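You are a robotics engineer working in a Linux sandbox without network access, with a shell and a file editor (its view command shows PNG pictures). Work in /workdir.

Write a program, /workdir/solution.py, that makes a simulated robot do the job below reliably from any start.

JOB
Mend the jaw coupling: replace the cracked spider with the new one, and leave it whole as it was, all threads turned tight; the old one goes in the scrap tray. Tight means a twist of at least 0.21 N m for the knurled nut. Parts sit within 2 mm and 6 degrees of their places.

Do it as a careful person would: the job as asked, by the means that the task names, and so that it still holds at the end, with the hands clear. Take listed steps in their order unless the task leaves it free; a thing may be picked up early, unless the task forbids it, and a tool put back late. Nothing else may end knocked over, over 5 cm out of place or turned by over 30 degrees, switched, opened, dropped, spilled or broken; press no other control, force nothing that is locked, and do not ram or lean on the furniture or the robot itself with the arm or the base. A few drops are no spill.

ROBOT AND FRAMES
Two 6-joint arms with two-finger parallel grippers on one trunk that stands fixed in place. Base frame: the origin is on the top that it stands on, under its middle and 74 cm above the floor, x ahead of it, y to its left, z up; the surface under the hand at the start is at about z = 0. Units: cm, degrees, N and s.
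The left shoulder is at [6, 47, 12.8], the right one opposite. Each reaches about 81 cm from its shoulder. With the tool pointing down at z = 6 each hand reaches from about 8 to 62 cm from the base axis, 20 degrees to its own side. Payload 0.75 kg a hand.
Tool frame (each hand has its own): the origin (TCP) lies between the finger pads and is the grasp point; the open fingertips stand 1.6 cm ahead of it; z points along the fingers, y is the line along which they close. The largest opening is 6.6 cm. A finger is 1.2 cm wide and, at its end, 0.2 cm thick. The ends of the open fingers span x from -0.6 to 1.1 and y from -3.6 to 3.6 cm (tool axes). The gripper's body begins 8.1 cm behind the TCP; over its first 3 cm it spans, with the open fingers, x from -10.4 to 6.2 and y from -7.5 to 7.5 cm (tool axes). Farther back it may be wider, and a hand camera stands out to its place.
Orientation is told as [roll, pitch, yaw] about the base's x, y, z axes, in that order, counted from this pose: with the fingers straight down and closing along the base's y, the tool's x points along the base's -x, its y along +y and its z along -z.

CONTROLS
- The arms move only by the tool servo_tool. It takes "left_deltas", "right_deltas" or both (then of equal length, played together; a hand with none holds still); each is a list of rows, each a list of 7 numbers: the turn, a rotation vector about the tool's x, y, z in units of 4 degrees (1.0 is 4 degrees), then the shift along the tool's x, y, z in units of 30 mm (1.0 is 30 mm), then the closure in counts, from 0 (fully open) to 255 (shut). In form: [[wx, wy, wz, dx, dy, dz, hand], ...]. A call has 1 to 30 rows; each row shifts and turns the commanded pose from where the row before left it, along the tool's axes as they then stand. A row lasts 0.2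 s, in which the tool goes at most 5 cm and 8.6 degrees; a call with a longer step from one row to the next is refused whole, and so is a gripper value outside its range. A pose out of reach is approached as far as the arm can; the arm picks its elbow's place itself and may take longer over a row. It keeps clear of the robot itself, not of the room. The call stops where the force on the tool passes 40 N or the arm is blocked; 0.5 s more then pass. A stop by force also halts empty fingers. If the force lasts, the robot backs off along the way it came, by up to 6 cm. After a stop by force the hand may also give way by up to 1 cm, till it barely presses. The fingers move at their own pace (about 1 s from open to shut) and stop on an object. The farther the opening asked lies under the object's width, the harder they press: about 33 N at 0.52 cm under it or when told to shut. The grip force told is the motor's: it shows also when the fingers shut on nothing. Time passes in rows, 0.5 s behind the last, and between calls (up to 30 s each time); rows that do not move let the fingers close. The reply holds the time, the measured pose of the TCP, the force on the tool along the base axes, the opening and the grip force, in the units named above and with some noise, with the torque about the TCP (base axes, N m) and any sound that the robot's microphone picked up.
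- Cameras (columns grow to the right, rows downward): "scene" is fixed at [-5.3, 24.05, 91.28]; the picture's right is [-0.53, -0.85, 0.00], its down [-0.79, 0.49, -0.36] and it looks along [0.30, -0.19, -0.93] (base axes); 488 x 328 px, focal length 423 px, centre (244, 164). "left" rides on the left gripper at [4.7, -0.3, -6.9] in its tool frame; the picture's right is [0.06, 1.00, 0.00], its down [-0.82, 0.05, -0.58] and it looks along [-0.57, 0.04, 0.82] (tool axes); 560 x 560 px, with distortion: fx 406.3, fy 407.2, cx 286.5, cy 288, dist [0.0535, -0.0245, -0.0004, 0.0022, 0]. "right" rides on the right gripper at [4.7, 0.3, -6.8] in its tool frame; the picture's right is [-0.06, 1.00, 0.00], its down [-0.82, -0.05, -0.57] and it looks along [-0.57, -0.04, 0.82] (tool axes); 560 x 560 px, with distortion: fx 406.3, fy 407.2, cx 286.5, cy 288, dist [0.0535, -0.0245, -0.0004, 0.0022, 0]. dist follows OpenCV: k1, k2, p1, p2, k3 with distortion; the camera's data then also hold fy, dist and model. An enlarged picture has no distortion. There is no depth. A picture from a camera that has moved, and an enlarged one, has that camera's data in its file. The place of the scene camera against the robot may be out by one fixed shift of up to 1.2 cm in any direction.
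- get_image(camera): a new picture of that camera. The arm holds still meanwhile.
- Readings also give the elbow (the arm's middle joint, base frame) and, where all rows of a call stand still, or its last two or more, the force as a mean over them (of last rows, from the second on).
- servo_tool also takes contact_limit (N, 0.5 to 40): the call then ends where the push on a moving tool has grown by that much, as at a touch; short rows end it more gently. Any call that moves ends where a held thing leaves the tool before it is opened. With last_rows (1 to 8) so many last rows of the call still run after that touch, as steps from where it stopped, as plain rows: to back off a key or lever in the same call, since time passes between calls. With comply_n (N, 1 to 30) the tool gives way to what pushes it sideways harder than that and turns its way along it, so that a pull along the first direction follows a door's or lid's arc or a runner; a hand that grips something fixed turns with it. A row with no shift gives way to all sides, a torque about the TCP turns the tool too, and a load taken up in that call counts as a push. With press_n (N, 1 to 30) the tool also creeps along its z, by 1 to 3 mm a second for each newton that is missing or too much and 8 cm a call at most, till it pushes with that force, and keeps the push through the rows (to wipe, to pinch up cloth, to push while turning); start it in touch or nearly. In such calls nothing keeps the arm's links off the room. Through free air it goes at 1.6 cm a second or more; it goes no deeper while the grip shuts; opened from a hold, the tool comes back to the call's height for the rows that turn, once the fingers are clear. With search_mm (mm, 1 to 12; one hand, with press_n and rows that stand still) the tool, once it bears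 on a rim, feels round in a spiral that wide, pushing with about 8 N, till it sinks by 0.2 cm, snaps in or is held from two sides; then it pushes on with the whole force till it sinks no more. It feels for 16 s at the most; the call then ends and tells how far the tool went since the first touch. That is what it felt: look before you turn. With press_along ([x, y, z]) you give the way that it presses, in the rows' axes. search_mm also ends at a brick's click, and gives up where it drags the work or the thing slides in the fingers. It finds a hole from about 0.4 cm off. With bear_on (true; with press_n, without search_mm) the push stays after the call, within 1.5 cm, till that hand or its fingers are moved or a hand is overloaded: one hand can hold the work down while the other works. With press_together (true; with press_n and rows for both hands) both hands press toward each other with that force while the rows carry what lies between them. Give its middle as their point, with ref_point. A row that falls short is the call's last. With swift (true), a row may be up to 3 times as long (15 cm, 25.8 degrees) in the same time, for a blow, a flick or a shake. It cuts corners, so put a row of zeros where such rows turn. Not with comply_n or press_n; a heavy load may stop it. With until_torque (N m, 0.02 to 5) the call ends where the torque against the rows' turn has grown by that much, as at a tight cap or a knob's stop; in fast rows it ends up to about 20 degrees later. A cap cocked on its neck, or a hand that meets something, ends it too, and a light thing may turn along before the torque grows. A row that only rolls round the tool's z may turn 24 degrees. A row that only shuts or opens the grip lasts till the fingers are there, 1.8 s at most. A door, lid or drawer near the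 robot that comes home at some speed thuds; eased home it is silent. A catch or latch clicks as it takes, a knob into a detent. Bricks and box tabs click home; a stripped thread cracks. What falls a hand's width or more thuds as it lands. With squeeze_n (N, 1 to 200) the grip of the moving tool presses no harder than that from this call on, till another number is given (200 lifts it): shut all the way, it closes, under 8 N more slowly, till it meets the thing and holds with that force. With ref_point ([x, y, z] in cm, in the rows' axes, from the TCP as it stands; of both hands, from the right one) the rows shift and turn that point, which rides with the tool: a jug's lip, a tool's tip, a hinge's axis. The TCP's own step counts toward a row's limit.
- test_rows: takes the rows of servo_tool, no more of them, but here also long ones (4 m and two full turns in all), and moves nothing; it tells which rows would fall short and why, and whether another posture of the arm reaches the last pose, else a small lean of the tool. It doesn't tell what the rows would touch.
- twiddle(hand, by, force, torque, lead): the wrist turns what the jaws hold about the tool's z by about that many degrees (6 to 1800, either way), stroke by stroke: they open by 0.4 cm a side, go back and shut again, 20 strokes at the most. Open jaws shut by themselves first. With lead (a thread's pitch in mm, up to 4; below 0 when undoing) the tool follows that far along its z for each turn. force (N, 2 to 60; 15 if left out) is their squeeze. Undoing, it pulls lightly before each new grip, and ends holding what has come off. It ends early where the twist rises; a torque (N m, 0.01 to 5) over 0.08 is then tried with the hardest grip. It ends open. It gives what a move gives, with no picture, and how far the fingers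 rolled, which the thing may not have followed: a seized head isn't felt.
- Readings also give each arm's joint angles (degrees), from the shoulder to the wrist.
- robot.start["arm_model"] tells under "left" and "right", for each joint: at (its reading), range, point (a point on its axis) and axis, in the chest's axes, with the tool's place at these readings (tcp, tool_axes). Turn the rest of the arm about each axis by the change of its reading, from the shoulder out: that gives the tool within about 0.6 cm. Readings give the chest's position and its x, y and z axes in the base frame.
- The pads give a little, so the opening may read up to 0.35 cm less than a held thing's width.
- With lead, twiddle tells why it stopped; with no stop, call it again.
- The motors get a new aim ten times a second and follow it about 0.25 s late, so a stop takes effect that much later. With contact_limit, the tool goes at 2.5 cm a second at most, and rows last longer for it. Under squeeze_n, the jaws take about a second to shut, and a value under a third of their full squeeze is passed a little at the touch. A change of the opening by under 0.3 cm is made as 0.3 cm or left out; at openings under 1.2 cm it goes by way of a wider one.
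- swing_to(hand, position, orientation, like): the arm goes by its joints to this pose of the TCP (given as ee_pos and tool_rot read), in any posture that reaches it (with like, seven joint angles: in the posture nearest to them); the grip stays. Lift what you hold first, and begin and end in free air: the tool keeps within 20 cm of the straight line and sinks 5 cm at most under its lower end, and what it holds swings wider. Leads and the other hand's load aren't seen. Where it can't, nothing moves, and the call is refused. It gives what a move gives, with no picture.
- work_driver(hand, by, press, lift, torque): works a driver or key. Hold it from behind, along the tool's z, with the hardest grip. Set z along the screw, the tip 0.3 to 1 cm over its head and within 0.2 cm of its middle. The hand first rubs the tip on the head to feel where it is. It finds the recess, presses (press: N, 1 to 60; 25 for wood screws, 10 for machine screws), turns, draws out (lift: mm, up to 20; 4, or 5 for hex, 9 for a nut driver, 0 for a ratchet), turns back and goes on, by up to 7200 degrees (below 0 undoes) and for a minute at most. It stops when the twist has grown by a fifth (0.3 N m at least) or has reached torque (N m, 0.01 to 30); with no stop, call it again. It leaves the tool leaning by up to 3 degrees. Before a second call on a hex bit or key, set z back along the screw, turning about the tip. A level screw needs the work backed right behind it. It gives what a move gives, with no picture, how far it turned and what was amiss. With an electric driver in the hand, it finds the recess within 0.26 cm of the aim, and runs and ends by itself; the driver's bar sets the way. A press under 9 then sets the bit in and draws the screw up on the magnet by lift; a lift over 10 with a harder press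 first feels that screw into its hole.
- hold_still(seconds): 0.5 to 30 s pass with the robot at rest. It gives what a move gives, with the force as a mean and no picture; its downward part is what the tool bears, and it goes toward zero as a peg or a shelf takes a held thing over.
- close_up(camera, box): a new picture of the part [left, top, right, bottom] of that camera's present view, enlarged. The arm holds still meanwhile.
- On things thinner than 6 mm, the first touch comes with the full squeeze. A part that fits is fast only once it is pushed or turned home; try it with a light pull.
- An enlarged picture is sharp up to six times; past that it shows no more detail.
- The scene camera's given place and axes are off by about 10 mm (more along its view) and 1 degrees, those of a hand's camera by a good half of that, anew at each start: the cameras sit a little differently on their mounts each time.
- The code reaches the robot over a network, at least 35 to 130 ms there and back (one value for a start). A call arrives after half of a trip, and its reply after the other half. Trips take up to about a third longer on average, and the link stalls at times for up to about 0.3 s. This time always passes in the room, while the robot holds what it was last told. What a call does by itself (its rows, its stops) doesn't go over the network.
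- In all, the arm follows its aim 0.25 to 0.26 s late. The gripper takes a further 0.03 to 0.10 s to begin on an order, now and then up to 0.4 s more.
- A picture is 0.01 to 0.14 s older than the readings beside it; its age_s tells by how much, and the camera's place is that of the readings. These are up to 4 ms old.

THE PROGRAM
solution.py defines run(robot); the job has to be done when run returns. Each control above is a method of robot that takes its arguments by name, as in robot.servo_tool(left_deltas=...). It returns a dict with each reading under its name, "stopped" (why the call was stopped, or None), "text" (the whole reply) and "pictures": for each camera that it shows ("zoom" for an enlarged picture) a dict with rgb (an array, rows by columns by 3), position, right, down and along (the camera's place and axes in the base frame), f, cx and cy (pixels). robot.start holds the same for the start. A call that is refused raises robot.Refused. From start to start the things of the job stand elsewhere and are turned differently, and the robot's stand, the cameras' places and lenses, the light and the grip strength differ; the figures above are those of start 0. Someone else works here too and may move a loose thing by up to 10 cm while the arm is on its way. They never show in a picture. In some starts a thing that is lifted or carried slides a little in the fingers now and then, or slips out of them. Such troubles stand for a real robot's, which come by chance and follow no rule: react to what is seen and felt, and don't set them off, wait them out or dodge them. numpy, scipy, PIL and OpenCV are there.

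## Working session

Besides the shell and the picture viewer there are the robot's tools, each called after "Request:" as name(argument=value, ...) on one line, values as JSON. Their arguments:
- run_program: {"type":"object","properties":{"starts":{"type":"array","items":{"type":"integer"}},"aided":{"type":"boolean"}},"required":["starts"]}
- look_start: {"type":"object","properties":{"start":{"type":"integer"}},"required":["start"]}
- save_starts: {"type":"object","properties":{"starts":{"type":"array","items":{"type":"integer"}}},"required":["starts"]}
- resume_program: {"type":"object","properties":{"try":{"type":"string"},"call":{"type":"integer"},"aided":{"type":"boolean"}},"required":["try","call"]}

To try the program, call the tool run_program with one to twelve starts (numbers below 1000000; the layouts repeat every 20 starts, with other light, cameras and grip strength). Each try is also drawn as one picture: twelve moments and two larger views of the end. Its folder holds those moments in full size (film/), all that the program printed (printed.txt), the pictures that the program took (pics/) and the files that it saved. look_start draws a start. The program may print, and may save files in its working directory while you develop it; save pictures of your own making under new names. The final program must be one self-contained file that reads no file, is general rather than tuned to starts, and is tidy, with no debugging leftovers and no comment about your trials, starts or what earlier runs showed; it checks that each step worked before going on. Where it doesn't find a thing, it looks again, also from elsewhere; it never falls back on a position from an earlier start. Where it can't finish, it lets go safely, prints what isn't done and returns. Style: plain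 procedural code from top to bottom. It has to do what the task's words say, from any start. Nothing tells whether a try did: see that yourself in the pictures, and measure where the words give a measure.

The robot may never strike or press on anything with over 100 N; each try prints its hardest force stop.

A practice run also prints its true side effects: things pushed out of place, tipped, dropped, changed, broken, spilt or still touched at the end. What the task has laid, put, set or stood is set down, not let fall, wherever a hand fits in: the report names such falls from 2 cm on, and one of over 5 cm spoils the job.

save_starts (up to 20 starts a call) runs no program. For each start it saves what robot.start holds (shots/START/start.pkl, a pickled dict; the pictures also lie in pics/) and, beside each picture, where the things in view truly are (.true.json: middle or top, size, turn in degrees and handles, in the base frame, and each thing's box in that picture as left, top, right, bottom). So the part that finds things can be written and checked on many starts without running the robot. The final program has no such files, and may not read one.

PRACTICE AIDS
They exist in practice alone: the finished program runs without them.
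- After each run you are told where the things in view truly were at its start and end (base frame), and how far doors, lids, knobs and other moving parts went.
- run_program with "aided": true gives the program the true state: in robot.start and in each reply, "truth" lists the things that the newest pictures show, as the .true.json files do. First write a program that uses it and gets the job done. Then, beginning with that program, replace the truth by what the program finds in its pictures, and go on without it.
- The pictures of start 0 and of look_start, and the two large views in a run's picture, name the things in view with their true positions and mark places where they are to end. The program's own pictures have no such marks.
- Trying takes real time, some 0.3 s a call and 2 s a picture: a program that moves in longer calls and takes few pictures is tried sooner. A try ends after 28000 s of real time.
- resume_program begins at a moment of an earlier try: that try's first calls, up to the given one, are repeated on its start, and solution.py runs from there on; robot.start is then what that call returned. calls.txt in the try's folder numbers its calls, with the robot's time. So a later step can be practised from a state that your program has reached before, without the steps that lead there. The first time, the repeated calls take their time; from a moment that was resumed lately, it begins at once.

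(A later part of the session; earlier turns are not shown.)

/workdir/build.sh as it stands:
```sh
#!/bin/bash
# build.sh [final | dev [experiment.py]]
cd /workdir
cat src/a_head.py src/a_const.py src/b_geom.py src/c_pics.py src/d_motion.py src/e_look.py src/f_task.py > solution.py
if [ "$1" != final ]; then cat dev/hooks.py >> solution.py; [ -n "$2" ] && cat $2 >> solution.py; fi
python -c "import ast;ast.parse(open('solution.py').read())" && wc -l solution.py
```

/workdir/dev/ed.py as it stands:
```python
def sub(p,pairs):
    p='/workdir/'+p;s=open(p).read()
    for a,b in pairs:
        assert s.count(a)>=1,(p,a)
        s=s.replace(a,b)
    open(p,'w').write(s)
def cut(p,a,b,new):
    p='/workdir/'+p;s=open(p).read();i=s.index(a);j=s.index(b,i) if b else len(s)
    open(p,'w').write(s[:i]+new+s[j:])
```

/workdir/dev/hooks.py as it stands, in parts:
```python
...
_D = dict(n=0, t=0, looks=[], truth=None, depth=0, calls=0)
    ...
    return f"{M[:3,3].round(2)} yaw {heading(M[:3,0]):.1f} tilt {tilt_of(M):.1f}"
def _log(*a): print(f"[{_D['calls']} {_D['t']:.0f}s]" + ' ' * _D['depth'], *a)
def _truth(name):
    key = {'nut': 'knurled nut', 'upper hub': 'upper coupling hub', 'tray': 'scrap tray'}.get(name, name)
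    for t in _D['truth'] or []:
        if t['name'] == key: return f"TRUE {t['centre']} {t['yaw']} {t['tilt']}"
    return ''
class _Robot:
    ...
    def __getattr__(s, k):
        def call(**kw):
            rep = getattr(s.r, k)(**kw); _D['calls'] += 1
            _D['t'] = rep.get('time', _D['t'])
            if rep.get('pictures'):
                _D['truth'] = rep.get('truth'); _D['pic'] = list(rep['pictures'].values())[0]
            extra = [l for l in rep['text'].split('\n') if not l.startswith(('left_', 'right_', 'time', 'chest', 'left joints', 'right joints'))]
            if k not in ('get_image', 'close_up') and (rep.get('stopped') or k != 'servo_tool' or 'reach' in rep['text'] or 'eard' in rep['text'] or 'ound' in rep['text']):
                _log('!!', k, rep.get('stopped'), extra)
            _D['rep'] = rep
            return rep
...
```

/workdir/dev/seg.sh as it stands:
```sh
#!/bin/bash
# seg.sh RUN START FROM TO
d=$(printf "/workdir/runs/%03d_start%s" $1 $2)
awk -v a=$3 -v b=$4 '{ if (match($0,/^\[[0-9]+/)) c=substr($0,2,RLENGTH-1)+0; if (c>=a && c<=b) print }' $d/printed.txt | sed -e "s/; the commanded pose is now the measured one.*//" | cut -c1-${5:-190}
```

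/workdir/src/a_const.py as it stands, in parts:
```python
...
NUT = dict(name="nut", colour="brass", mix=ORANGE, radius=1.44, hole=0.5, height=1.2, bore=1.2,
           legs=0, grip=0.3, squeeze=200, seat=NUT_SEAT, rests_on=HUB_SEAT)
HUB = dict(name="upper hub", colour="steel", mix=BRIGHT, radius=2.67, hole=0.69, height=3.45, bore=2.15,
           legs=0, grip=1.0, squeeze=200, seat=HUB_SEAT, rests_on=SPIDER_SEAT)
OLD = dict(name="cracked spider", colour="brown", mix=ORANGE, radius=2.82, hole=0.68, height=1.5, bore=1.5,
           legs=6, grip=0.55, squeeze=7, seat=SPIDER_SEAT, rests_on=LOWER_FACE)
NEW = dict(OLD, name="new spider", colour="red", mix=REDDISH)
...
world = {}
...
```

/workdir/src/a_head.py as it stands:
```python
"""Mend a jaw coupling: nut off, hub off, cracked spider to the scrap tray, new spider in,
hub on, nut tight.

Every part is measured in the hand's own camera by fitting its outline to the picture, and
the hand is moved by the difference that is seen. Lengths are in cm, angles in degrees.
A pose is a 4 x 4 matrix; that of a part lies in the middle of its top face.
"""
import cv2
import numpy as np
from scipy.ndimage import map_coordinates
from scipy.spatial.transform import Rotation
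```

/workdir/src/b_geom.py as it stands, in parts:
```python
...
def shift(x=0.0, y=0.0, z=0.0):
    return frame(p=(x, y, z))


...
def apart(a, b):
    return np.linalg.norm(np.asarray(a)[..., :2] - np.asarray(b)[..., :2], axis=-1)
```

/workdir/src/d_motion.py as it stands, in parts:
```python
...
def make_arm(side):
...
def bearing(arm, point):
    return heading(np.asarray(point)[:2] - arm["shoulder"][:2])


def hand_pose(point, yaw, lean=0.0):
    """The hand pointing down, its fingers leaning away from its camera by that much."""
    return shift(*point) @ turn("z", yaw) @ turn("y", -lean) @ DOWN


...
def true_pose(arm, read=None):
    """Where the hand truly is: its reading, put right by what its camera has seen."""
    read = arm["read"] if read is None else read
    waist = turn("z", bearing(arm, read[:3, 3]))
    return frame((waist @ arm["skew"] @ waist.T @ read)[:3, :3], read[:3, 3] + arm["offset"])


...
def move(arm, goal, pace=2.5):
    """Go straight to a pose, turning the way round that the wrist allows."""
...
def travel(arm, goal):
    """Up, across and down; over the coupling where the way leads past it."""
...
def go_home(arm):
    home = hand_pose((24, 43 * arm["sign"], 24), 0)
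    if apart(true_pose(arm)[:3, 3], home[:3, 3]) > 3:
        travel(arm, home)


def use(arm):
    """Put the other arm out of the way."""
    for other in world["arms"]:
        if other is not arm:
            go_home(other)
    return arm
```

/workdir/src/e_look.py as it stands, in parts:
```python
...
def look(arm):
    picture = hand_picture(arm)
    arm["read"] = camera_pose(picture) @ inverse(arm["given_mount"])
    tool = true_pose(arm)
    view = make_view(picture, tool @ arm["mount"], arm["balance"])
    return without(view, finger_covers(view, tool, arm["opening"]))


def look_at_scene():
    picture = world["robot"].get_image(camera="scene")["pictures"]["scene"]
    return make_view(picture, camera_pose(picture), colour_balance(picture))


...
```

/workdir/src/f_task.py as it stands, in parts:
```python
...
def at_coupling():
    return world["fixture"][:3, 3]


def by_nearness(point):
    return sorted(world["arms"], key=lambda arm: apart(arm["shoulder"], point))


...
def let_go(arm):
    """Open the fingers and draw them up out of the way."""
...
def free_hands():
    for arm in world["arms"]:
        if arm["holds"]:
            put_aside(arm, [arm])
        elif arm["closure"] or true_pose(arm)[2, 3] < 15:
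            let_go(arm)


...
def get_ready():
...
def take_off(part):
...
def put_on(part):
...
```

View /workdir/pics/t.png

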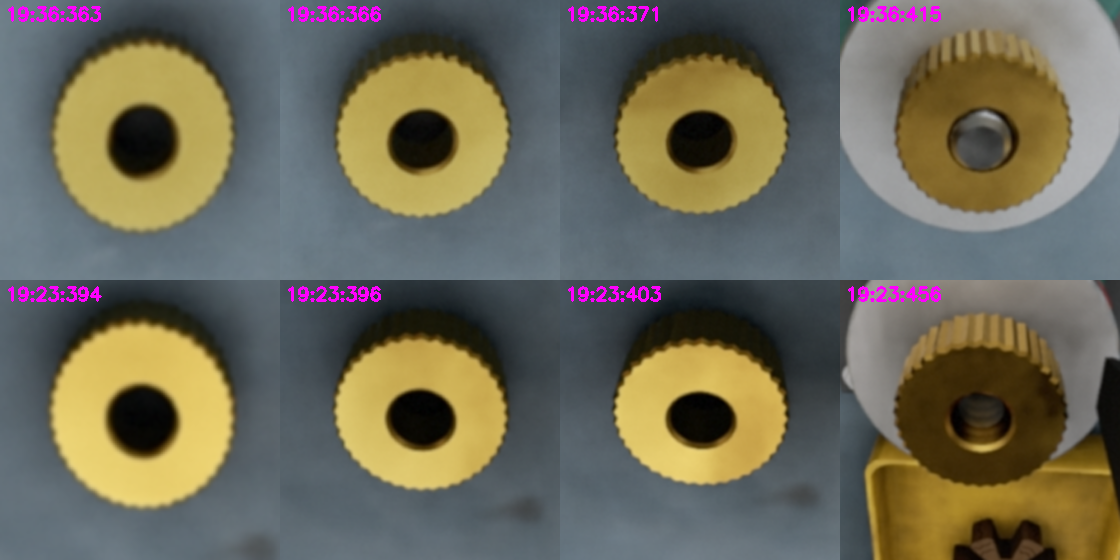

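```bash
cd /workdir && python - <<'E'
exec(open('dev/ed.py').read())
sub('dev/hooks.py',[("def _log(*a): print(f\"[{_D['calls']} {_D['t']:.0f}s]\" + ' ' * _D['depth'], *a)",
"""_print = print
def _log(*a):
    with open('log.txt', 'a') as f: _print(f"[{_D['calls']} {_D['t']:.0f}s]" + ' ' * _D['depth'], *a, file=f)
def print(*a): _print(f"[{_D['calls']}]", *a); _log('>>', *a)"""),
("            rep = getattr(s.r, k)(**kw); _D['calls'] += 1\n",
"""            fake = False
            if k == 'servo_tool' and _D.get('drop') is not None:
                key = [x for x in kw if x.endswith('_deltas')][0]; rows = kw[key]
                if _D['drop'] < len(rows):
                    i = _D['drop']; _D['drop'] = None; fake = True
                    kw[key] = rows[:i] + [r[:6] + [0] for r in (rows + [[0.0] * 7] * 2)[i:i + 2]] + [[0.0] * 6 + [0]] * 2 + [[0.0] * 6 + [255]] * 8
                else: _D['drop'] -= len(rows)
            rep = getattr(s.r, k)(**kw); _D['calls'] += 1
            if fake: rep = dict(rep, stopped='left the tool (dev drop)')
            if _D['calls'] > _D.get('max_calls', 2200): raise KeyError('too many calls')
"""),
])
sub('dev/seg.sh',[("$d/printed.txt","$(ls $d/log.txt $d/printed.txt 2>/dev/null | head -1)")])
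E
cat > dev/xdrop.py <<'E'
import random
def _arm_drops(plan):
    """plan: dict (name, 'off'|'on') -> row"""
    travel0 = globals()['travel']
    def travel_(arm, goal):
        if arm['holds']:
            key = (arm['holds']['name'], 'off' if apart(true_pose(arm)[:3, 3], at_coupling()) < 3 else 'on' if apart(goal[:3, 3], at_coupling()) < 3 else 'other')
            if key in plan: _D['drop'] = plan.pop(key); _log('DROP armed', key, _D['drop'])
        travel0(arm, goal); _D['drop'] = None
    globals()['travel'] = travel_
def _experiment(robot):
    rnd = random.Random(int(abs(robot.start['left_ee_pos'][0] * 1000 + robot.start['right_ee_pos'][1] * 77777)))
    world.clear(); world.update(robot=robot, poses={}); world['arms'] = [make_arm('right'), make_arm('left')]
    get_ready()
    _arm_drops({(NUT['name'], 'off'): rnd.randrange(0, 6), (HUB['name'], 'off'): rnd.randrange(0, 7), (OLD['name'], 'off'): rnd.randrange(0, 7), (NEW['name'], 'on'): rnd.randrange(3, 14)})
    for part, step in ((NUT, lambda: take_off(NUT)), (HUB, lambda: take_off(HUB)), (OLD, scrap_old_spider), (NEW, lambda: put_on(NEW))):
        for _ in range(4):
            try:
                free_hands()
                if step(): break
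            except Mishap as m:
                _log('mishap', m)
                if 'slipped' in str(m):
                    arm = [a for a in world['arms'] if a['closure']][0]; at = true_pose(arm)[:3, 3]
                    let_go(arm); move(arm, shift(z=22 - true_pose(arm)[2, 3]) @ true_pose(arm)); look(arm); tr = _truth(part['name'])
                    if not tr:
                        go_home(arm); look_at_scene(); tr = _truth(part['name'])
                    print('DROPPED', part['name'], 'hand', (at - at_coupling()).round(0), 'axis', at_coupling().round(0)[:2], tr)
                    t = [t for t in _D['truth'] if tr and str(t['centre']) in tr]
                    if t:
                        c = np.array(t[0]['centre'])
                        if apart(c, at_coupling()) < 1.5 and c[2] > 7: continue
                        world['poses'][part['name']] = shift(c[0], c[1], part['height'])
                        arm = use(by_nearness(c)[0])
                        for yaw, back, z in ((0, 0, 9 if apart(c, at_coupling()) > 13 else 16), (70, 0, 16)):
                            travel(arm, hand_pose(np.r_[c[:2], max(z, c[2] + 5)], bearing(arm, c) + yaw)); look(arm); _D['looks'][-1].update(dropped=part['name'], guess=shift(*c))
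                    break
E
./build.sh dev dev/xdrop.py
```

```text
1492 solution.py
```

Request:
run_program(starts=[0,1,2,3,4,5,6,7,8,9,10,17], aided=true)

```text
start 0: the program ran to its end; ended at 234 s after 162 calls; force stops 0; side effects: none; picture: runs/020_start0/film.png
truly, at the start (base frame, cm): new spider middle [21.5, -6.6, 0.8], turned 156.0 degrees; upper coupling hub middle [29.0, 5.0, 9.4], turned -90.0 degrees; knurled nut middle [29.0, 5.0, 11.7], turned -90.0 degrees; cracked spider middle [29.0, 5.0, 8.2], turned -90.0 degrees; scrap top [25.7, 23.2, 0.4], turned -53.0 degrees; scrap tray middle [25.7, 23.2, 1.5], turned -53.0 degrees; leaflet middle [53.0, 9.4, 13.3], turned -103.0 degrees
truly, at the end (base frame, cm): new spider middle [21.5, -6.6, 0.8], turned 156.0 degrees; upper coupling hub middle [29.0, 5.0, 9.4], turned -90.0 degrees; knurled nut middle [35.6, -19.0, 0.6], turned 75.0 degrees; cracked spider middle [29.0, 5.0, 8.2], turned -90.0 degrees; scrap top [25.7, 23.2, 0.4], turned -53.0 degrees; scrap tray middle [25.7, 23.2, 1.5], turned -53.0 degrees; leaflet middle [53.0, 9.4, 13.3], turned -103.0 degrees
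[162] DROPPED nut hand [-4.  0. 16.] axis [29.  6.] TRUE [35.6, -19.0, 0.6] 75.0 180
[162] Traceback (most recent call last):
  File "solution.py", line 1475, in _experiment
    if step(): break
       ~~~~^^
  File "solution.py", line 1471, in <lambda>
    for part, step in ((NUT, lambda: take_off(NUT)), (HUB, lambda: take_off(HUB)), (OLD, scrap_old_spider), (NEW, lambda: put_on(NEW))):
                                     ~~~~~~~~^^^^^
  File "solution.py", line 1387, in w
    try: r = fn(*a, **k)
             ~~^^^^^^^^^
  File "solution.py", line 1253, in take_off
    carry(arm, part, M, at_coupling(), lambda arm: put_aside(arm, [arm]))
    ~~~~~^^^^^^^^^^^^^^^^^^^^^^^^^^^^^^^^^^^^^^^^^^^^^^^^^^^^^^^^^^^^^^^^
  File "solution.py", line 1125, in carry
    deliver(arm)
    ~~~~~~~^^^^^
  File "solution.py", line 1253, in <lambda>
    carry(arm, part, M, at_coupling(), lambda arm: put_aside(arm, [arm]))
                                                   ~~~~~~~~~^^^^^^^^^^^^
  File "solution.py", line 1038, in put_aside
    if set_down(arm, spot):
       ~~~~~~~~^^^^^^^^^^^
  File "solution.py", line 1387, in w
    try: r = fn(*a, **k)
             ~~^^^^^^^^^
  File "solution.py", line 1022, in set_down
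    travel(arm, shift(z=4) @ hand)
    ~~~~~~^^^^^^^^^^^^^^^^^^^^^^^^
  File "solution.py", line 1464, in travel_
    travel0(arm, goal); _D['drop'] = None
    ~~~~~~~^^^^^^^^^^^
  File "solution.py", line 560, in travel
    move(arm, shift(z=max(level, min(now[2, 3], 20)) - goal[2, 3]) @ goal)
    ~~~~^^^^^^^^^^^^^^^^^^^^^^^^^^^^^^^^^^^^^^^^^^^^^^^^^^^^^^^^^^^^^^^^^^
  File "solution.py", line 487, in move
    stopped = send(arm, rows_for(arm, difference(now, unspun), spin, pace))["stopped"]
              ~~~~^^^^^^^^^^^^^^^^^^^^^^^^^^^^^^^^^^^^^^^^^^^^^^^^^^^^^^^^^
  File "solution.py", line 453, in send
    raise Mishap(f"the {part['name']} slipped out of the fingers")
<run_path>.Mishap: the nut slipped out of the fingers

During handling of the above exception, another exception occurred:

Traceback (most recent call last):
  File "solution.py", line 1441, in run
    try: (globals().get('_experiment') or _run0)(robot)
         ~~~~~~~~~~~~~~~~~~~~~~~~~~~~~~~~~~~~~~~^^^^^^^
  File "solution.py", line 1484, in _experiment
    t = [t for t in _D['truth'] if tr and str(t['centre']) in tr]
                                              ~^^^^^^^^^^
KeyError: 'centre'

start 1: the program ran to its end; ended at 214 s after 145 calls; force stops 0; side effects: none; picture: runs/020_start1/film.png
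truly, at the start (base frame, cm): new spider middle [19.8, -20.6, 0.8], turned 111.0 degrees; upper coupling hub middle [34.0, -5.0, 9.4], turned -90.0 degrees; knurled nut middle [34.0, -5.0, 11.7], turned -90.0 degrees; cracked spider middle [34.0, -5.0, 8.2], turned -90.0 degrees; scrap top [30.7, 17.1, 0.4], turned -59.0 degrees; scrap tray middle [30.7, 17.1, 1.5], turned -59.0 degrees; leaflet middle [57.0, -5.9, 13.3], turned -108.0 degrees
truly, at the end (base frame, cm): new spider middle [19.8, -20.6, 0.8], turned 111.0 degrees; upper coupling hub middle [34.0, -5.0, 9.4], turned -90.0 degrees; knurled nut middle [34.0, -5.0, 12.4], turned 139.0 degrees; cracked spider middle [34.0, -5.0, 8.2], turned -90.0 degrees; scrap top [30.7, 17.1, 0.4], turned -59.0 degrees; leaflet middle [57.0, -5.9, 13.3], turned -108.0 degrees; scrap tray middle [30.7, 17.1, 1.5], turned -59.0 degrees
[145] DROPPED nut hand [ 0.  0. 15.] axis [34. -4.] TRUE [34.0, -5.0, 12.4] 139.0 0
[145] Traceback (most recent call last):
  File "solution.py", line 1475, in _experiment
    if step(): break
       ~~~~^^
  File "solution.py", line 1471, in <lambda>
    for part, step in ((NUT, lambda: take_off(NUT)), (HUB, lambda: take_off(HUB)), (OLD, scrap_old_spider), (NEW, lambda: put_on(NEW))):
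                                     ~~~~~~~~^^^^^
  File "solution.py", line 1387, in w
    try: r = fn(*a, **k)
             ~~^^^^^^^^^
  File "solution.py", line 1253, in take_off
    carry(arm, part, M, at_coupling(), lambda arm: put_aside(arm, [arm]))
    ~~~~~^^^^^^^^^^^^^^^^^^^^^^^^^^^^^^^^^^^^^^^^^^^^^^^^^^^^^^^^^^^^^^^^
  File "solution.py", line 1123, in carry
    pick_up(arm, part, M)
    ~~~~~~~^^^^^^^^^^^^^^
  File "solution.py", line 1387, in w
    try: r = fn(*a, **k)
             ~~^^^^^^^^^
  File "solution.py", line 981, in pick_up
    elif not lift_to(arm, STUD_TOP + part["height"] + 0.8):
             ~~~~~~~^^^^^^^^^^^^^^^^^^^^^^^^^^^^^^^^^^^^^^
  File "solution.py", line 994, in lift_to
    return climb(arm, true_pose(arm)[:3, 3] + [0, 0, top - held_pose(arm)[2, 3]], give=1.6, slack=0.1)
  File "solution.py", line 1387, in w
    try: r = fn(*a, **k)
             ~~^^^^^^^^^
  File "solution.py", line 529, in climb
    if not nudge(arm, np.r_[0, 0, 0, aside, way * stride]):
           ~~~~~^^^^^^^^^^^^^^^^^^^^^^^^^^^^^^^^^^^^^^^^^^
  File "solution.py", line 501, in nudge
    stopped = send(arm, rows_for(arm, change + jacobian(arm) @ extra, pace=0.8))["stopped"]
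              ~~~~^^^^^^^^^^^^^^^^^^^^^^^^^^^^^^^^^^^^^^^^^^^^^^^^^^^^^^^^^^^^^^
  File "solution.py", line 453, in send
    raise Mishap(f"the {part['name']} slipped out of the fingers")
<run_path>.Mishap: the nut slipped out of the fingers

During handling of the above exception, another exception occurred:

Traceback (most recent call last):
  File "solution.py", line 1441, in run
    try: (globals().get('_experiment') or _run0)(robot)
         ~~~~~~~~~~~~~~~~~~~~~~~~~~~~~~~~~~~~~~~^^^^^^^
  File "solution.py", line 1484, in _experiment
    t = [t for t in _D['truth'] if tr and str(t['centre']) in tr]
                                              ~^^^^^^^^^^
KeyError: 'centre'

start 2: the program ran to its end; ended at 205 s after 139 calls; force stops 0; side effects: none; picture: runs/020_start2/film.png
truly, at the start (base frame, cm): new spider middle [25.8, -16.7, 0.8], turned -57.0 degrees; upper coupling hub middle [34.0, -5.0, 9.4], turned -90.0 degrees; knurled nut middle [34.0, -5.0, 11.7], turned -90.0 degrees; cracked spider middle [34.0, -5.0, 8.2], turned -90.0 degrees; scrap top [41.2, 16.7, 0.4], turned -94.0 degrees; leaflet middle [59.6, -16.1, 13.3], turned -104.0 degrees; scrap tray middle [41.2, 16.7, 1.5], turned -94.0 degrees
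truly, at the end (base frame, cm): new spider middle [25.8, -16.7, 0.8], turned -57.0 degrees; upper coupling hub middle [34.0, -5.0, 9.4], turned -90.0 degrees; knurled nut middle [34.0, -5.0, 12.4], turned -153.0 degrees; cracked spider middle [34.0, -5.0, 8.2], turned -90.0 degrees; scrap top [41.2, 16.7, 0.4], turned -94.0 degrees; leaflet middle [59.6, -16.1, 13.3], turned -104.0 degrees; scrap tray middle [41.2, 16.7, 1.5], turned -94.0 degrees
[139] DROPPED nut hand [ 0.  0. 16.] axis [34. -4.] TRUE [34.0, -5.0, 12.4] -153.0 0
[139] Traceback (most recent call last):
  File "solution.py", line 1475, in _experiment
    if step(): break
       ~~~~^^
  File "solution.py", line 1471, in <lambda>
    for part, step in ((NUT, lambda: take_off(NUT)), (HUB, lambda: take_off(HUB)), (OLD, scrap_old_spider), (NEW, lambda: put_on(NEW))):
                                     ~~~~~~~~^^^^^
  File "solution.py", line 1387, in w
    try: r = fn(*a, **k)
             ~~^^^^^^^^^
  File "solution.py", line 1253, in take_off
    carry(arm, part, M, at_coupling(), lambda arm: put_aside(arm, [arm]))
    ~~~~~^^^^^^^^^^^^^^^^^^^^^^^^^^^^^^^^^^^^^^^^^^^^^^^^^^^^^^^^^^^^^^^^
  File "solution.py", line 1123, in carry
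    pick_up(arm, part, M)
    ~~~~~~~^^^^^^^^^^^^^^
  File "solution.py", line 1387, in w
    try: r = fn(*a, **k)
             ~~^^^^^^^^^
  File "solution.py", line 981, in pick_up
    elif not lift_to(arm, STUD_TOP + part["height"] + 0.8):
             ~~~~~~~^^^^^^^^^^^^^^^^^^^^^^^^^^^^^^^^^^^^^^
  File "solution.py", line 994, in lift_to
    return climb(arm, true_pose(arm)[:3, 3] + [0, 0, top - held_pose(arm)[2, 3]], give=1.6, slack=0.1)
  File "solution.py", line 1387, in w
    try: r = fn(*a, **k)
             ~~^^^^^^^^^
  File "solution.py", line 529, in climb
    if not nudge(arm, np.r_[0, 0, 0, aside, way * stride]):
           ~~~~~^^^^^^^^^^^^^^^^^^^^^^^^^^^^^^^^^^^^^^^^^^
  File "solution.py", line 501, in nudge
    stopped = send(arm, rows_for(arm, change + jacobian(arm) @ extra, pace=0.8))["stopped"]
              ~~~~^^^^^^^^^^^^^^^^^^^^^^^^^^^^^^^^^^^^^^^^^^^^^^^^^^^^^^^^^^^^^^
  File "solution.py", line 453, in send
    raise Mishap(f"the {part['name']} slipped out of the fingers")
<run_path>.Mishap: the nut slipped out of the fingers

During handling of the above exception, another exception occurred:

Traceback (most recent call last):
  File "solution.py", line 1441, in run
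    try: (globals().get('_experiment') or _run0)(robot)
         ~~~~~~~~~~~~~~~~~~~~~~~~~~~~~~~~~~~~~~~^^^^^^^
  File "solution.py", line 1484, in _experiment
    t = [t for t in _D['truth'] if tr and str(t['centre']) in tr]
                                              ~^^^^^^^^^^
KeyError: 'centre'

start 3: the program ran to its end; ended at 217 s after 149 calls; force stops 0; side effects: none; picture: runs/020_start3/film.png
truly, at the start (base frame, cm): new spider middle [20.4, -11.6, 0.8], turned 135.0 degrees; upper coupling hub middle [29.0, 0.0, 9.4], turned -90.0 degrees; knurled nut middle [29.0, 0.0, 11.7], turned -90.0 degrees; cracked spider middle [29.0, 0.0, 8.2], turned -90.0 degrees; scrap top [29.2, 16.4, 0.4], turned -92.0 degrees; scrap tray middle [29.2, 16.4, 1.5], turned -92.0 degrees; leaflet middle [53.9, 5.5, 13.3], turned -100.0 degrees
truly, at the end (base frame, cm): new spider middle [20.4, -11.6, 0.8], turned 135.0 degrees; upper coupling hub middle [29.0, 0.0, 9.4], turned -90.0 degrees; knurled nut middle [29.0, 0.0, 12.4], turned 146.0 degrees; cracked spider middle [29.0, 0.0, 8.2], turned -90.0 degrees; scrap top [29.2, 16.4, 0.4], turned -92.0 degrees; scrap tray middle [29.2, 16.4, 1.5], turned -92.0 degrees; leaflet middle [53.9, 5.5, 13.3], turned -100.0 degrees
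[149] DROPPED nut hand [-4.  1. 15.] axis [29.  1.] TRUE [29.0, 0.0, 12.4] 146.0 0
[149] Traceback (most recent call last):
  File "solution.py", line 1475, in _experiment
    if step(): break
       ~~~~^^
  File "solution.py", line 1471, in <lambda>
    for part, step in ((NUT, lambda: take_off(NUT)), (HUB, lambda: take_off(HUB)), (OLD, scrap_old_spider), (NEW, lambda: put_on(NEW))):
                                     ~~~~~~~~^^^^^
  File "solution.py", line 1387, in w
    try: r = fn(*a, **k)
             ~~^^^^^^^^^
  File "solution.py", line 1253, in take_off
    carry(arm, part, M, at_coupling(), lambda arm: put_aside(arm, [arm]))
    ~~~~~^^^^^^^^^^^^^^^^^^^^^^^^^^^^^^^^^^^^^^^^^^^^^^^^^^^^^^^^^^^^^^^^
  File "solution.py", line 1125, in carry
    deliver(arm)
    ~~~~~~~^^^^^
  File "solution.py", line 1253, in <lambda>
    carry(arm, part, M, at_coupling(), lambda arm: put_aside(arm, [arm]))
                                                   ~~~~~~~~~^^^^^^^^^^^^
  File "solution.py", line 1038, in put_aside
    if set_down(arm, spot):
       ~~~~~~~~^^^^^^^^^^^
  File "solution.py", line 1387, in w
    try: r = fn(*a, **k)
             ~~^^^^^^^^^
  File "solution.py", line 1022, in set_down
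    travel(arm, shift(z=4) @ hand)
    ~~~~~~^^^^^^^^^^^^^^^^^^^^^^^^
  File "solution.py", line 1464, in travel_
    travel0(arm, goal); _D['drop'] = None
    ~~~~~~~^^^^^^^^^^^
  File "solution.py", line 560, in travel
    move(arm, shift(z=max(level, min(now[2, 3], 20)) - goal[2, 3]) @ goal)
    ~~~~^^^^^^^^^^^^^^^^^^^^^^^^^^^^^^^^^^^^^^^^^^^^^^^^^^^^^^^^^^^^^^^^^^
  File "solution.py", line 487, in move
    stopped = send(arm, rows_for(arm, difference(now, unspun), spin, pace))["stopped"]
              ~~~~^^^^^^^^^^^^^^^^^^^^^^^^^^^^^^^^^^^^^^^^^^^^^^^^^^^^^^^^^
  File "solution.py", line 453, in send
    raise Mishap(f"the {part['name']} slipped out of the fingers")
<run_path>.Mishap: the nut slipped out of the fingers

During handling of the above exception, another exception occurred:

Traceback (most recent call last):
  File "solution.py", line 1441, in run
    try: (globals().get('_experiment') or _run0)(robot)
         ~~~~~~~~~~~~~~~~~~~~~~~~~~~~~~~~~~~~~~~^^^^^^^
  File "solution.py", line 1484, in _experiment
    t = [t for t in _D['truth'] if tr and str(t['centre']) in tr]
                                              ~^^^^^^^^^^
KeyError: 'centre'

start 4: the program ran to its end; ended at 216 s after 149 calls; force stops 0; side effects: none; picture: runs/020_start4/film.png
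truly, at the start (base frame, cm): new spider middle [22.8, -13.6, 0.8], turned 95.0 degrees; upper coupling hub middle [19.0, 0.0, 9.4], turned -90.0 degrees; knurled nut middle [19.0, 0.0, 11.7], turned -90.0 degrees; cracked spider middle [19.0, 0.0, 8.2], turned -90.0 degrees; scrap top [23.3, 24.4, 0.4], turned -62.0 degrees; leaflet middle [47.6, -3.9, 13.3], turned -82.0 degrees; scrap tray middle [23.3, 24.4, 1.5], turned -62.0 degrees
truly, at the end (base frame, cm): new spider middle [22.8, -13.6, 0.8], turned 95.0 degrees; upper coupling hub middle [19.0, 0.0, 9.4], turned -90.0 degrees; knurled nut middle [17.5, -5.2, 1.6], turned 179.0 degrees; cracked spider middle [19.0, 0.0, 8.2], turned -90.0 degrees; scrap top [23.3, 24.4, 0.4], turned -62.0 degrees; scrap tray middle [23.3, 24.4, 1.5], turned -62.0 degrees; leaflet middle [47.6, -3.9, 13.3], turned -82.0 degrees
[149] DROPPED nut hand [-3. -8. 16.] axis [19. -0.] TRUE [17.5, -5.2, 1.6] 179.0 0
[149] Traceback (most recent call last):
  File "solution.py", line 1475, in _experiment
    if step(): break
       ~~~~^^
  File "solution.py", line 1471, in <lambda>
    for part, step in ((NUT, lambda: take_off(NUT)), (HUB, lambda: take_off(HUB)), (OLD, scrap_old_spider), (NEW, lambda: put_on(NEW))):
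                                     ~~~~~~~~^^^^^
  File "solution.py", line 1387, in w
    try: r = fn(*a, **k)
             ~~^^^^^^^^^
  File "solution.py", line 1253, in take_off
    carry(arm, part, M, at_coupling(), lambda arm: put_aside(arm, [arm]))
    ~~~~~^^^^^^^^^^^^^^^^^^^^^^^^^^^^^^^^^^^^^^^^^^^^^^^^^^^^^^^^^^^^^^^^
  File "solution.py", line 1125, in carry
    deliver(arm)
    ~~~~~~~^^^^^
  File "solution.py", line 1253, in <lambda>
    carry(arm, part, M, at_coupling(), lambda arm: put_aside(arm, [arm]))
                                                   ~~~~~~~~~^^^^^^^^^^^^
  File "solution.py", line 1038, in put_aside
    if set_down(arm, spot):
       ~~~~~~~~^^^^^^^^^^^
  File "solution.py", line 1387, in w
    try: r = fn(*a, **k)
             ~~^^^^^^^^^
  File "solution.py", line 1022, in set_down
    travel(arm, shift(z=4) @ hand)
    ~~~~~~^^^^^^^^^^^^^^^^^^^^^^^^
  File "solution.py", line 1464, in travel_
    travel0(arm, goal); _D['drop'] = None
    ~~~~~~~^^^^^^^^^^^
  File "solution.py", line 560, in travel
    move(arm, shift(z=max(level, min(now[2, 3], 20)) - goal[2, 3]) @ goal)
    ~~~~^^^^^^^^^^^^^^^^^^^^^^^^^^^^^^^^^^^^^^^^^^^^^^^^^^^^^^^^^^^^^^^^^^
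  File "solution.py", line 487, in move
    stopped = send(arm, rows_for(arm, difference(now, unspun), spin, pace))["stopped"]
              ~~~~^^^^^^^^^^^^^^^^^^^^^^^^^^^^^^^^^^^^^^^^^^^^^^^^^^^^^^^^^
  File "solution.py", line 453, in send
    raise Mishap(f"the {part['name']} slipped out of the fingers")
<run_path>.Mishap: the nut slipped out of the fingers

During handling of the above exception, another exception occurred:

Traceback (most recent call last):
  File "solution.py", line 1441, in run
    try: (globals().get('_experiment') or _run0)(robot)
         ~~~~~~~~~~~~~~~~~~~~~~~~~~~~~~~~~~~~~~~^^^^^^^
  File "solution.py", line 1484, in _experiment
    t = [t for t in _D['truth'] if tr and str(t['centre']) in tr]
                                              ~^^^^^^^^^^
KeyError: 'centre'

start 5: the program ran to its end; ended at 234 s after 169 calls; force stops 0; side effects: none; picture: runs/020_start5/film.png
truly, at the start (base frame, cm): new spider middle [46.4, -29.9, 0.8], turned -101.0 degrees; upper coupling hub middle [34.0, -5.0, 9.4], turned -90.0 degrees; knurled nut middle [34.0, -5.0, 11.7], turned -90.0 degrees; cracked spider middle [34.0, -5.0, 8.2], turned -90.0 degrees; scrap top [25.8, 18.9, 0.4], turned -107.0 degrees; scrap tray middle [25.8, 18.9, 1.5], turned -107.0 degrees; leaflet middle [57.9, 4.9, 13.3], turned -71.0 degrees
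truly, at the end (base frame, cm): new spider middle [46.4, -29.9, 0.8], turned -101.0 degrees; upper coupling hub middle [34.0, -5.0, 9.4], turned -90.0 degrees; knurled nut middle [38.8, -15.1, 0.6], turned 137.0 degrees; cracked spider middle [34.0, -5.0, 8.2], turned -90.0 degrees; scrap top [25.8, 18.9, 0.4], turned -107.0 degrees; leaflet middle [57.9, 4.9, 13.3], turned -71.0 degrees; scrap tray middle [25.8, 18.9, 1.5], turned -107.0 degrees
[169] DROPPED nut hand [  6. -13.  17.] axis [34. -4.] TRUE [38.8, -15.1, 0.6] 137.0 0
[169] Traceback (most recent call last):
  File "solution.py", line 1475, in _experiment
    if step(): break
       ~~~~^^
  File "solution.py", line 1471, in <lambda>
    for part, step in ((NUT, lambda: take_off(NUT)), (HUB, lambda: take_off(HUB)), (OLD, scrap_old_spider), (NEW, lambda: put_on(NEW))):
                                     ~~~~~~~~^^^^^
  File "solution.py", line 1387, in w
    try: r = fn(*a, **k)
             ~~^^^^^^^^^
  File "solution.py", line 1253, in take_off
    carry(arm, part, M, at_coupling(), lambda arm: put_aside(arm, [arm]))
    ~~~~~^^^^^^^^^^^^^^^^^^^^^^^^^^^^^^^^^^^^^^^^^^^^^^^^^^^^^^^^^^^^^^^^
  File "solution.py", line 1125, in carry
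    deliver(arm)
    ~~~~~~~^^^^^
  File "solution.py", line 1253, in <lambda>
    carry(arm, part, M, at_coupling(), lambda arm: put_aside(arm, [arm]))
                                                   ~~~~~~~~~^^^^^^^^^^^^
  File "solution.py", line 1038, in put_aside
    if set_down(arm, spot):
       ~~~~~~~~^^^^^^^^^^^
  File "solution.py", line 1387, in w
    try: r = fn(*a, **k)
             ~~^^^^^^^^^
  File "solution.py", line 1022, in set_down
    travel(arm, shift(z=4) @ hand)
    ~~~~~~^^^^^^^^^^^^^^^^^^^^^^^^
  File "solution.py", line 1464, in travel_
    travel0(arm, goal); _D['drop'] = None
    ~~~~~~~^^^^^^^^^^^
  File "solution.py", line 560, in travel
    move(arm, shift(z=max(level, min(now[2, 3], 20)) - goal[2, 3]) @ goal)
    ~~~~^^^^^^^^^^^^^^^^^^^^^^^^^^^^^^^^^^^^^^^^^^^^^^^^^^^^^^^^^^^^^^^^^^
  File "solution.py", line 487, in move
    stopped = send(arm, rows_for(arm, difference(now, unspun), spin, pace))["stopped"]
              ~~~~^^^^^^^^^^^^^^^^^^^^^^^^^^^^^^^^^^^^^^^^^^^^^^^^^^^^^^^^^
  File "solution.py", line 453, in send
    raise Mishap(f"the {part['name']} slipped out of the fingers")
<run_path>.Mishap: the nut slipped out of the fingers

During handling of the above exception, another exception occurred:

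Traceback (most recent call last):
  File "solution.py", line 1441, in run
    try: (globals().get('_experiment') or _run0)(robot)
         ~~~~~~~~~~~~~~~~~~~~~~~~~~~~~~~~~~~~~~~^^^^^^^
  File "solution.py", line 1484, in _experiment
    t = [t for t in _D['truth'] if tr and str(t['centre']) in tr]
                                              ~^^^^^^^^^^
KeyError: 'centre'

start 6: the program ran to its end; ended at 205 s after 145 calls; force stops 0; side effects: none; picture: runs/020_start6/film.png
truly, at the start (base frame, cm): new spider middle [15.5, -22.0, 0.8], turned 64.0 degrees; upper coupling hub middle [29.0, -10.0, 9.4], turned -90.0 degrees; knurled nut middle [29.0, -10.0, 11.7], turned -90.0 degrees; cracked spider middle [29.0, -10.0, 8.2], turned -90.0 degrees; scrap top [27.8, 8.1, 0.4], turned -68.0 degrees; leaflet middle [55.4, -2.2, 13.3], turned -105.0 degrees; scrap tray middle [27.8, 8.1, 1.5], turned -68.0 degrees
truly, at the end (base frame, cm): new spider middle [15.5, -22.0, 0.8], turned 64.0 degrees; upper coupling hub middle [29.0, -10.0, 9.4], turned -90.0 degrees; knurled nut middle [29.0, -10.0, 12.4], turned -153.0 degrees; cracked spider middle [29.0, -10.0, 8.2], turned -90.0 degrees; scrap top [27.8, 8.1, 0.4], turned -68.0 degrees; scrap tray middle [27.8, 8.1, 1.5], turned -68.0 degrees; leaflet middle [55.4, -2.2, 13.3], turned -105.0 degrees
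[145] DROPPED nut hand [ 0.  0. 16.] axis [ 30. -11.] TRUE [29.0, -10.0, 12.4] -153.0 0
[145] Traceback (most recent call last):
  File "solution.py", line 1475, in _experiment
    if step(): break
       ~~~~^^
  File "solution.py", line 1471, in <lambda>
    for part, step in ((NUT, lambda: take_off(NUT)), (HUB, lambda: take_off(HUB)), (OLD, scrap_old_spider), (NEW, lambda: put_on(NEW))):
                                     ~~~~~~~~^^^^^
  File "solution.py", line 1387, in w
    try: r = fn(*a, **k)
             ~~^^^^^^^^^
  File "solution.py", line 1253, in take_off
    carry(arm, part, M, at_coupling(), lambda arm: put_aside(arm, [arm]))
    ~~~~~^^^^^^^^^^^^^^^^^^^^^^^^^^^^^^^^^^^^^^^^^^^^^^^^^^^^^^^^^^^^^^^^
  File "solution.py", line 1123, in carry
    pick_up(arm, part, M)
    ~~~~~~~^^^^^^^^^^^^^^
  File "solution.py", line 1387, in w
    try: r = fn(*a, **k)
             ~~^^^^^^^^^
  File "solution.py", line 981, in pick_up
    elif not lift_to(arm, STUD_TOP + part["height"] + 0.8):
             ~~~~~~~^^^^^^^^^^^^^^^^^^^^^^^^^^^^^^^^^^^^^^
  File "solution.py", line 994, in lift_to
    return climb(arm, true_pose(arm)[:3, 3] + [0, 0, top - held_pose(arm)[2, 3]], give=1.6, slack=0.1)
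  File "solution.py", line 1387, in w
    try: r = fn(*a, **k)
             ~~^^^^^^^^^
  File "solution.py", line 529, in climb
    if not nudge(arm, np.r_[0, 0, 0, aside, way * stride]):
           ~~~~~^^^^^^^^^^^^^^^^^^^^^^^^^^^^^^^^^^^^^^^^^^
  File "solution.py", line 501, in nudge
    stopped = send(arm, rows_for(arm, change + jacobian(arm) @ extra, pace=0.8))["stopped"]
              ~~~~^^^^^^^^^^^^^^^^^^^^^^^^^^^^^^^^^^^^^^^^^^^^^^^^^^^^^^^^^^^^^^
  File "solution.py", line 453, in send
    raise Mishap(f"the {part['name']} slipped out of the fingers")
<run_path>.Mishap: the nut slipped out of the fingers

During handling of the above exception, another exception occurred:

Traceback (most recent call last):
  File "solution.py", line 1441, in run
    try: (globals().get('_experiment') or _run0)(robot)
         ~~~~~~~~~~~~~~~~~~~~~~~~~~~~~~~~~~~~~~~^^^^^^^
  File "solution.py", line 1484, in _experiment
    t = [t for t in _D['truth'] if tr and str(t['centre']) in tr]
                                              ~^^^^^^^^^^
KeyError: 'centre'

start 7: the program ran to its end; ended at 270 s after 189 calls; force stops 0; side effects: none; picture: runs/020_start7/film.png
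truly, at the start (base frame, cm): new spider middle [26.0, -16.6, 0.8], turned -153.0 degrees; upper coupling hub middle [34.0, -5.0, 9.4], turned -90.0 degrees; knurled nut middle [34.0, -5.0, 11.7], turned -90.0 degrees; cracked spider middle [34.0, -5.0, 8.2], turned -90.0 degrees; scrap top [24.4, 17.9, 0.4], turned -74.0 degrees; scrap tray middle [24.4, 17.9, 1.5], turned -74.0 degrees; leaflet middle [59.5, -7.9, 13.3], turned -81.0 degrees
truly, at the end (base frame, cm): new spider middle [26.0, -16.6, 0.8], turned -153.0 degrees; upper coupling hub middle [34.0, -5.0, 9.4], turned -90.0 degrees; knurled nut middle [38.3, -16.3, 0.6], turned 125.0 degrees; cracked spider middle [34.0, -5.0, 8.2], turned -90.0 degrees; scrap top [24.4, 17.9, 0.4], turned -74.0 degrees; leaflet middle [59.5, -7.9, 13.3], turned -81.0 degrees; scrap tray middle [24.4, 17.9, 1.5], turned -74.0 degrees
[189] DROPPED nut hand [  5. -13.  15.] axis [35. -7.] TRUE [38.3, -16.3, 0.6] 125.0 0
[189] Traceback (most recent call last):
  File "solution.py", line 1475, in _experiment
    if step(): break
       ~~~~^^
  File "solution.py", line 1471, in <lambda>
    for part, step in ((NUT, lambda: take_off(NUT)), (HUB, lambda: take_off(HUB)), (OLD, scrap_old_spider), (NEW, lambda: put_on(NEW))):
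                                     ~~~~~~~~^^^^^
  File "solution.py", line 1387, in w
    try: r = fn(*a, **k)
             ~~^^^^^^^^^
  File "solution.py", line 1253, in take_off
    carry(arm, part, M, at_coupling(), lambda arm: put_aside(arm, [arm]))
    ~~~~~^^^^^^^^^^^^^^^^^^^^^^^^^^^^^^^^^^^^^^^^^^^^^^^^^^^^^^^^^^^^^^^^
  File "solution.py", line 1125, in carry
    deliver(arm)
    ~~~~~~~^^^^^
  File "solution.py", line 1253, in <lambda>
    carry(arm, part, M, at_coupling(), lambda arm: put_aside(arm, [arm]))
                                                   ~~~~~~~~~^^^^^^^^^^^^
  File "solution.py", line 1038, in put_aside
    if set_down(arm, spot):
       ~~~~~~~~^^^^^^^^^^^
  File "solution.py", line 1387, in w
    try: r = fn(*a, **k)
             ~~^^^^^^^^^
  File "solution.py", line 1022, in set_down
    travel(arm, shift(z=4) @ hand)
    ~~~~~~^^^^^^^^^^^^^^^^^^^^^^^^
  File "solution.py", line 1464, in travel_
    travel0(arm, goal); _D['drop'] = None
    ~~~~~~~^^^^^^^^^^^
  File "solution.py", line 560, in travel
    move(arm, shift(z=max(level, min(now[2, 3], 20)) - goal[2, 3]) @ goal)
    ~~~~^^^^^^^^^^^^^^^^^^^^^^^^^^^^^^^^^^^^^^^^^^^^^^^^^^^^^^^^^^^^^^^^^^
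  File "solution.py", line 487, in move
    stopped = send(arm, rows_for(arm, difference(now, unspun), spin, pace))["stopped"]
              ~~~~^^^^^^^^^^^^^^^^^^^^^^^^^^^^^^^^^^^^^^^^^^^^^^^^^^^^^^^^^
  File "solution.py", line 453, in send
    raise Mishap(f"the {part['name']} slipped out of the fingers")
<run_path>.Mishap: the nut slipped out of the fingers

During handling of the above exception, another exception occurred:

Traceback (most recent call last):
  File "solution.py", line 1441, in run
    try: (globals().get('_experiment') or _run0)(robot)
         ~~~~~~~~~~~~~~~~~~~~~~~~~~~~~~~~~~~~~~~^^^^^^^
  File "solution.py", line 1484, in _experiment
    t = [t for t in _D['truth'] if tr and str(t['centre']) in tr]
                                              ~^^^^^^^^^^
KeyError: 'centre'

start 8: the program ran to its end; ended at 261 s after 185 calls; force stops 0; side effects: none; picture: runs/020_start8/film.png
truly, at the start (base frame, cm): new spider middle [34.7, -14.5, 0.8], turned -58.0 degrees; upper coupling hub middle [34.0, 0.0, 9.4], turned -90.0 degrees; knurled nut middle [34.0, 0.0, 11.7], turned -90.0 degrees; cracked spider middle [34.0, 0.0, 8.2], turned -90.0 degrees; scrap top [35.4, 27.8, 0.4], turned -88.0 degrees; scrap tray middle [35.4, 27.8, 1.5], turned -88.0 degrees; leaflet middle [62.5, 11.2, 13.3], turned -87.0 degrees
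truly, at the end (base frame, cm): new spider middle [34.7, -14.5, 0.8], turned -58.0 degrees; upper coupling hub middle [34.0, 0.0, 9.4], turned -90.0 degrees; knurled nut middle [23.2, -0.4, 0.6], turned 14.0 degrees; cracked spider middle [34.0, 0.0, 8.2], turned -90.0 degrees; scrap top [35.4, 27.8, 0.4], turned -88.0 degrees; scrap tray middle [35.4, 27.8, 1.5], turned -88.0 degrees; leaflet middle [62.5, 11.2, 13.3], turned -87.0 degrees
[185] DROPPED nut hand [-12.  -1.  16.] axis [34. -1.] TRUE [23.2, -0.4, 0.6] 14.0 180
[185] Traceback (most recent call last):
  File "solution.py", line 1475, in _experiment
    if step(): break
       ~~~~^^
  File "solution.py", line 1471, in <lambda>
    for part, step in ((NUT, lambda: take_off(NUT)), (HUB, lambda: take_off(HUB)), (OLD, scrap_old_spider), (NEW, lambda: put_on(NEW))):
                                     ~~~~~~~~^^^^^
  File "solution.py", line 1387, in w
    try: r = fn(*a, **k)
             ~~^^^^^^^^^
  File "solution.py", line 1253, in take_off
    carry(arm, part, M, at_coupling(), lambda arm: put_aside(arm, [arm]))
    ~~~~~^^^^^^^^^^^^^^^^^^^^^^^^^^^^^^^^^^^^^^^^^^^^^^^^^^^^^^^^^^^^^^^^
  File "solution.py", line 1125, in carry
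    deliver(arm)
    ~~~~~~~^^^^^
  File "solution.py", line 1253, in <lambda>
    carry(arm, part, M, at_coupling(), lambda arm: put_aside(arm, [arm]))
                                                   ~~~~~~~~~^^^^^^^^^^^^
  File "solution.py", line 1038, in put_aside
    if set_down(arm, spot):
       ~~~~~~~~^^^^^^^^^^^
  File "solution.py", line 1387, in w
    try: r = fn(*a, **k)
             ~~^^^^^^^^^
  File "solution.py", line 1022, in set_down
    travel(arm, shift(z=4) @ hand)
    ~~~~~~^^^^^^^^^^^^^^^^^^^^^^^^
  File "solution.py", line 1464, in travel_
    travel0(arm, goal); _D['drop'] = None
    ~~~~~~~^^^^^^^^^^^
  File "solution.py", line 560, in travel
    move(arm, shift(z=max(level, min(now[2, 3], 20)) - goal[2, 3]) @ goal)
    ~~~~^^^^^^^^^^^^^^^^^^^^^^^^^^^^^^^^^^^^^^^^^^^^^^^^^^^^^^^^^^^^^^^^^^
  File "solution.py", line 487, in move
    stopped = send(arm, rows_for(arm, difference(now, unspun), spin, pace))["stopped"]
              ~~~~^^^^^^^^^^^^^^^^^^^^^^^^^^^^^^^^^^^^^^^^^^^^^^^^^^^^^^^^^
  File "solution.py", line 453, in send
    raise Mishap(f"the {part['name']} slipped out of the fingers")
<run_path>.Mishap: the nut slipped out of the fingers

During handling of the above exception, another exception occurred:

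Traceback (most recent call last):
  File "solution.py", line 1441, in run
    try: (globals().get('_experiment') or _run0)(robot)
         ~~~~~~~~~~~~~~~~~~~~~~~~~~~~~~~~~~~~~~~^^^^^^^
  File "solution.py", line 1484, in _experiment
    t = [t for t in _D['truth'] if tr and str(t['centre']) in tr]
                                              ~^^^^^^^^^^
KeyError: 'centre'

start 9: the program ran to its end; ended at 213 s after 146 calls; force stops 0; side effects: none; picture: runs/020_start9/film.png
truly, at the start (base frame, cm): new spider middle [18.2, -28.1, 0.8], turned 122.0 degrees; upper coupling hub middle [24.0, -5.0, 9.4], turned -90.0 degrees; knurled nut middle [24.0, -5.0, 11.7], turned -90.0 degrees; cracked spider middle [24.0, -5.0, 8.2], turned -90.0 degrees; scrap top [19.0, 18.8, 0.4], turned -98.0 degrees; leaflet middle [48.1, -16.1, 13.3], turned -96.0 degrees; scrap tray middle [19.0, 18.8, 1.5], turned -98.0 degrees
truly, at the end (base frame, cm): new spider middle [18.2, -28.1, 0.8], turned 122.0 degrees; upper coupling hub middle [24.0, -5.0, 9.4], turned -90.0 degrees; knurled nut middle [7.1, -33.5, 1.5], turned -103.0 degrees; cracked spider middle [24.0, -5.0, 8.2], turned -90.0 degrees; scrap top [19.0, 18.8, 0.4], turned -98.0 degrees; leaflet middle [48.1, -16.1, 13.3], turned -96.0 degrees; scrap tray middle [19.0, 18.8, 1.5], turned -98.0 degrees
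[146] DROPPED nut hand [-0. -6. 16.] axis [24. -5.] TRUE [7.1, -33.5, 1.5] -103.0 90
[146] Traceback (most recent call last):
  File "solution.py", line 1475, in _experiment
    if step(): break
       ~~~~^^
  File "solution.py", line 1471, in <lambda>
    for part, step in ((NUT, lambda: take_off(NUT)), (HUB, lambda: take_off(HUB)), (OLD, scrap_old_spider), (NEW, lambda: put_on(NEW))):
                                     ~~~~~~~~^^^^^
  File "solution.py", line 1387, in w
    try: r = fn(*a, **k)
             ~~^^^^^^^^^
  File "solution.py", line 1253, in take_off
    carry(arm, part, M, at_coupling(), lambda arm: put_aside(arm, [arm]))
    ~~~~~^^^^^^^^^^^^^^^^^^^^^^^^^^^^^^^^^^^^^^^^^^^^^^^^^^^^^^^^^^^^^^^^
  File "solution.py", line 1125, in carry
    deliver(arm)
    ~~~~~~~^^^^^
  File "solution.py", line 1253, in <lambda>
    carry(arm, part, M, at_coupling(), lambda arm: put_aside(arm, [arm]))
                                                   ~~~~~~~~~^^^^^^^^^^^^
  File "solution.py", line 1038, in put_aside
    if set_down(arm, spot):
       ~~~~~~~~^^^^^^^^^^^
  File "solution.py", line 1387, in w
    try: r = fn(*a, **k)
             ~~^^^^^^^^^
  File "solution.py", line 1022, in set_down
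    travel(arm, shift(z=4) @ hand)
    ~~~~~~^^^^^^^^^^^^^^^^^^^^^^^^
  File "solution.py", line 1464, in travel_
    travel0(arm, goal); _D['drop'] = None
    ~~~~~~~^^^^^^^^^^^
  File "solution.py", line 560, in travel
    move(arm, shift(z=max(level, min(now[2, 3], 20)) - goal[2, 3]) @ goal)
    ~~~~^^^^^^^^^^^^^^^^^^^^^^^^^^^^^^^^^^^^^^^^^^^^^^^^^^^^^^^^^^^^^^^^^^
  File "solution.py", line 487, in move
    stopped = send(arm, rows_for(arm, difference(now, unspun), spin, pace))["stopped"]
              ~~~~^^^^^^^^^^^^^^^^^^^^^^^^^^^^^^^^^^^^^^^^^^^^^^^^^^^^^^^^^
  File "solution.py", line 453, in send
    raise Mishap(f"the {part['name']} slipped out of the fingers")
<run_path>.Mishap: the nut slipped out of the fingers

During handling of the above exception, another exception occurred:

Traceback (most recent call last):
  File "solution.py", line 1441, in run
    try: (globals().get('_experiment') or _run0)(robot)
         ~~~~~~~~~~~~~~~~~~~~~~~~~~~~~~~~~~~~~~~^^^^^^^
  File "solution.py", line 1484, in _experiment
    t = [t for t in _D['truth'] if tr and str(t['centre']) in tr]
                                              ~^^^^^^^^^^
KeyError: 'centre'

start 10: the program ran to its end; ended at 197 s after 142 calls; force stops 0; side effects: none; picture: runs/020_start10/film.png
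truly, at the start (base frame, cm): new spider middle [17.0, -14.8, 0.8], turned 110.0 degrees; upper coupling hub middle [24.0, 5.0, 9.4], turned -90.0 degrees; knurled nut middle [24.0, 5.0, 11.7], turned -90.0 degrees; cracked spider middle [24.0, 5.0, 8.2], turned -90.0 degrees; scrap top [21.7, 22.9, 0.4], turned -86.0 degrees; leaflet middle [48.2, 6.7, 13.3], turned -101.0 degrees; scrap tray middle [21.7, 22.9, 1.5], turned -86.0 degrees
truly, at the end (base frame, cm): new spider middle [17.0, -14.8, 0.8], turned 110.0 degrees; upper coupling hub middle [24.0, 5.0, 9.4], turned -90.0 degrees; knurled nut middle [24.0, 5.0, 12.4], turned -159.0 degrees; cracked spider middle [24.0, 5.0, 8.2], turned -90.0 degrees; scrap top [21.7, 22.9, 0.4], turned -86.0 degrees; leaflet middle [48.2, 6.7, 13.3], turned -101.0 degrees; scrap tray middle [21.7, 22.9, 1.5], turned -86.0 degrees
[142] DROPPED nut hand [ 0. -0. 16.] axis [24.  4.] TRUE [24.0, 5.0, 12.4] -159.0 0
[142] Traceback (most recent call last):
  File "solution.py", line 1475, in _experiment
    if step(): break
       ~~~~^^
  File "solution.py", line 1471, in <lambda>
    for part, step in ((NUT, lambda: take_off(NUT)), (HUB, lambda: take_off(HUB)), (OLD, scrap_old_spider), (NEW, lambda: put_on(NEW))):
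                                     ~~~~~~~~^^^^^
  File "solution.py", line 1387, in w
    try: r = fn(*a, **k)
             ~~^^^^^^^^^
  File "solution.py", line 1253, in take_off
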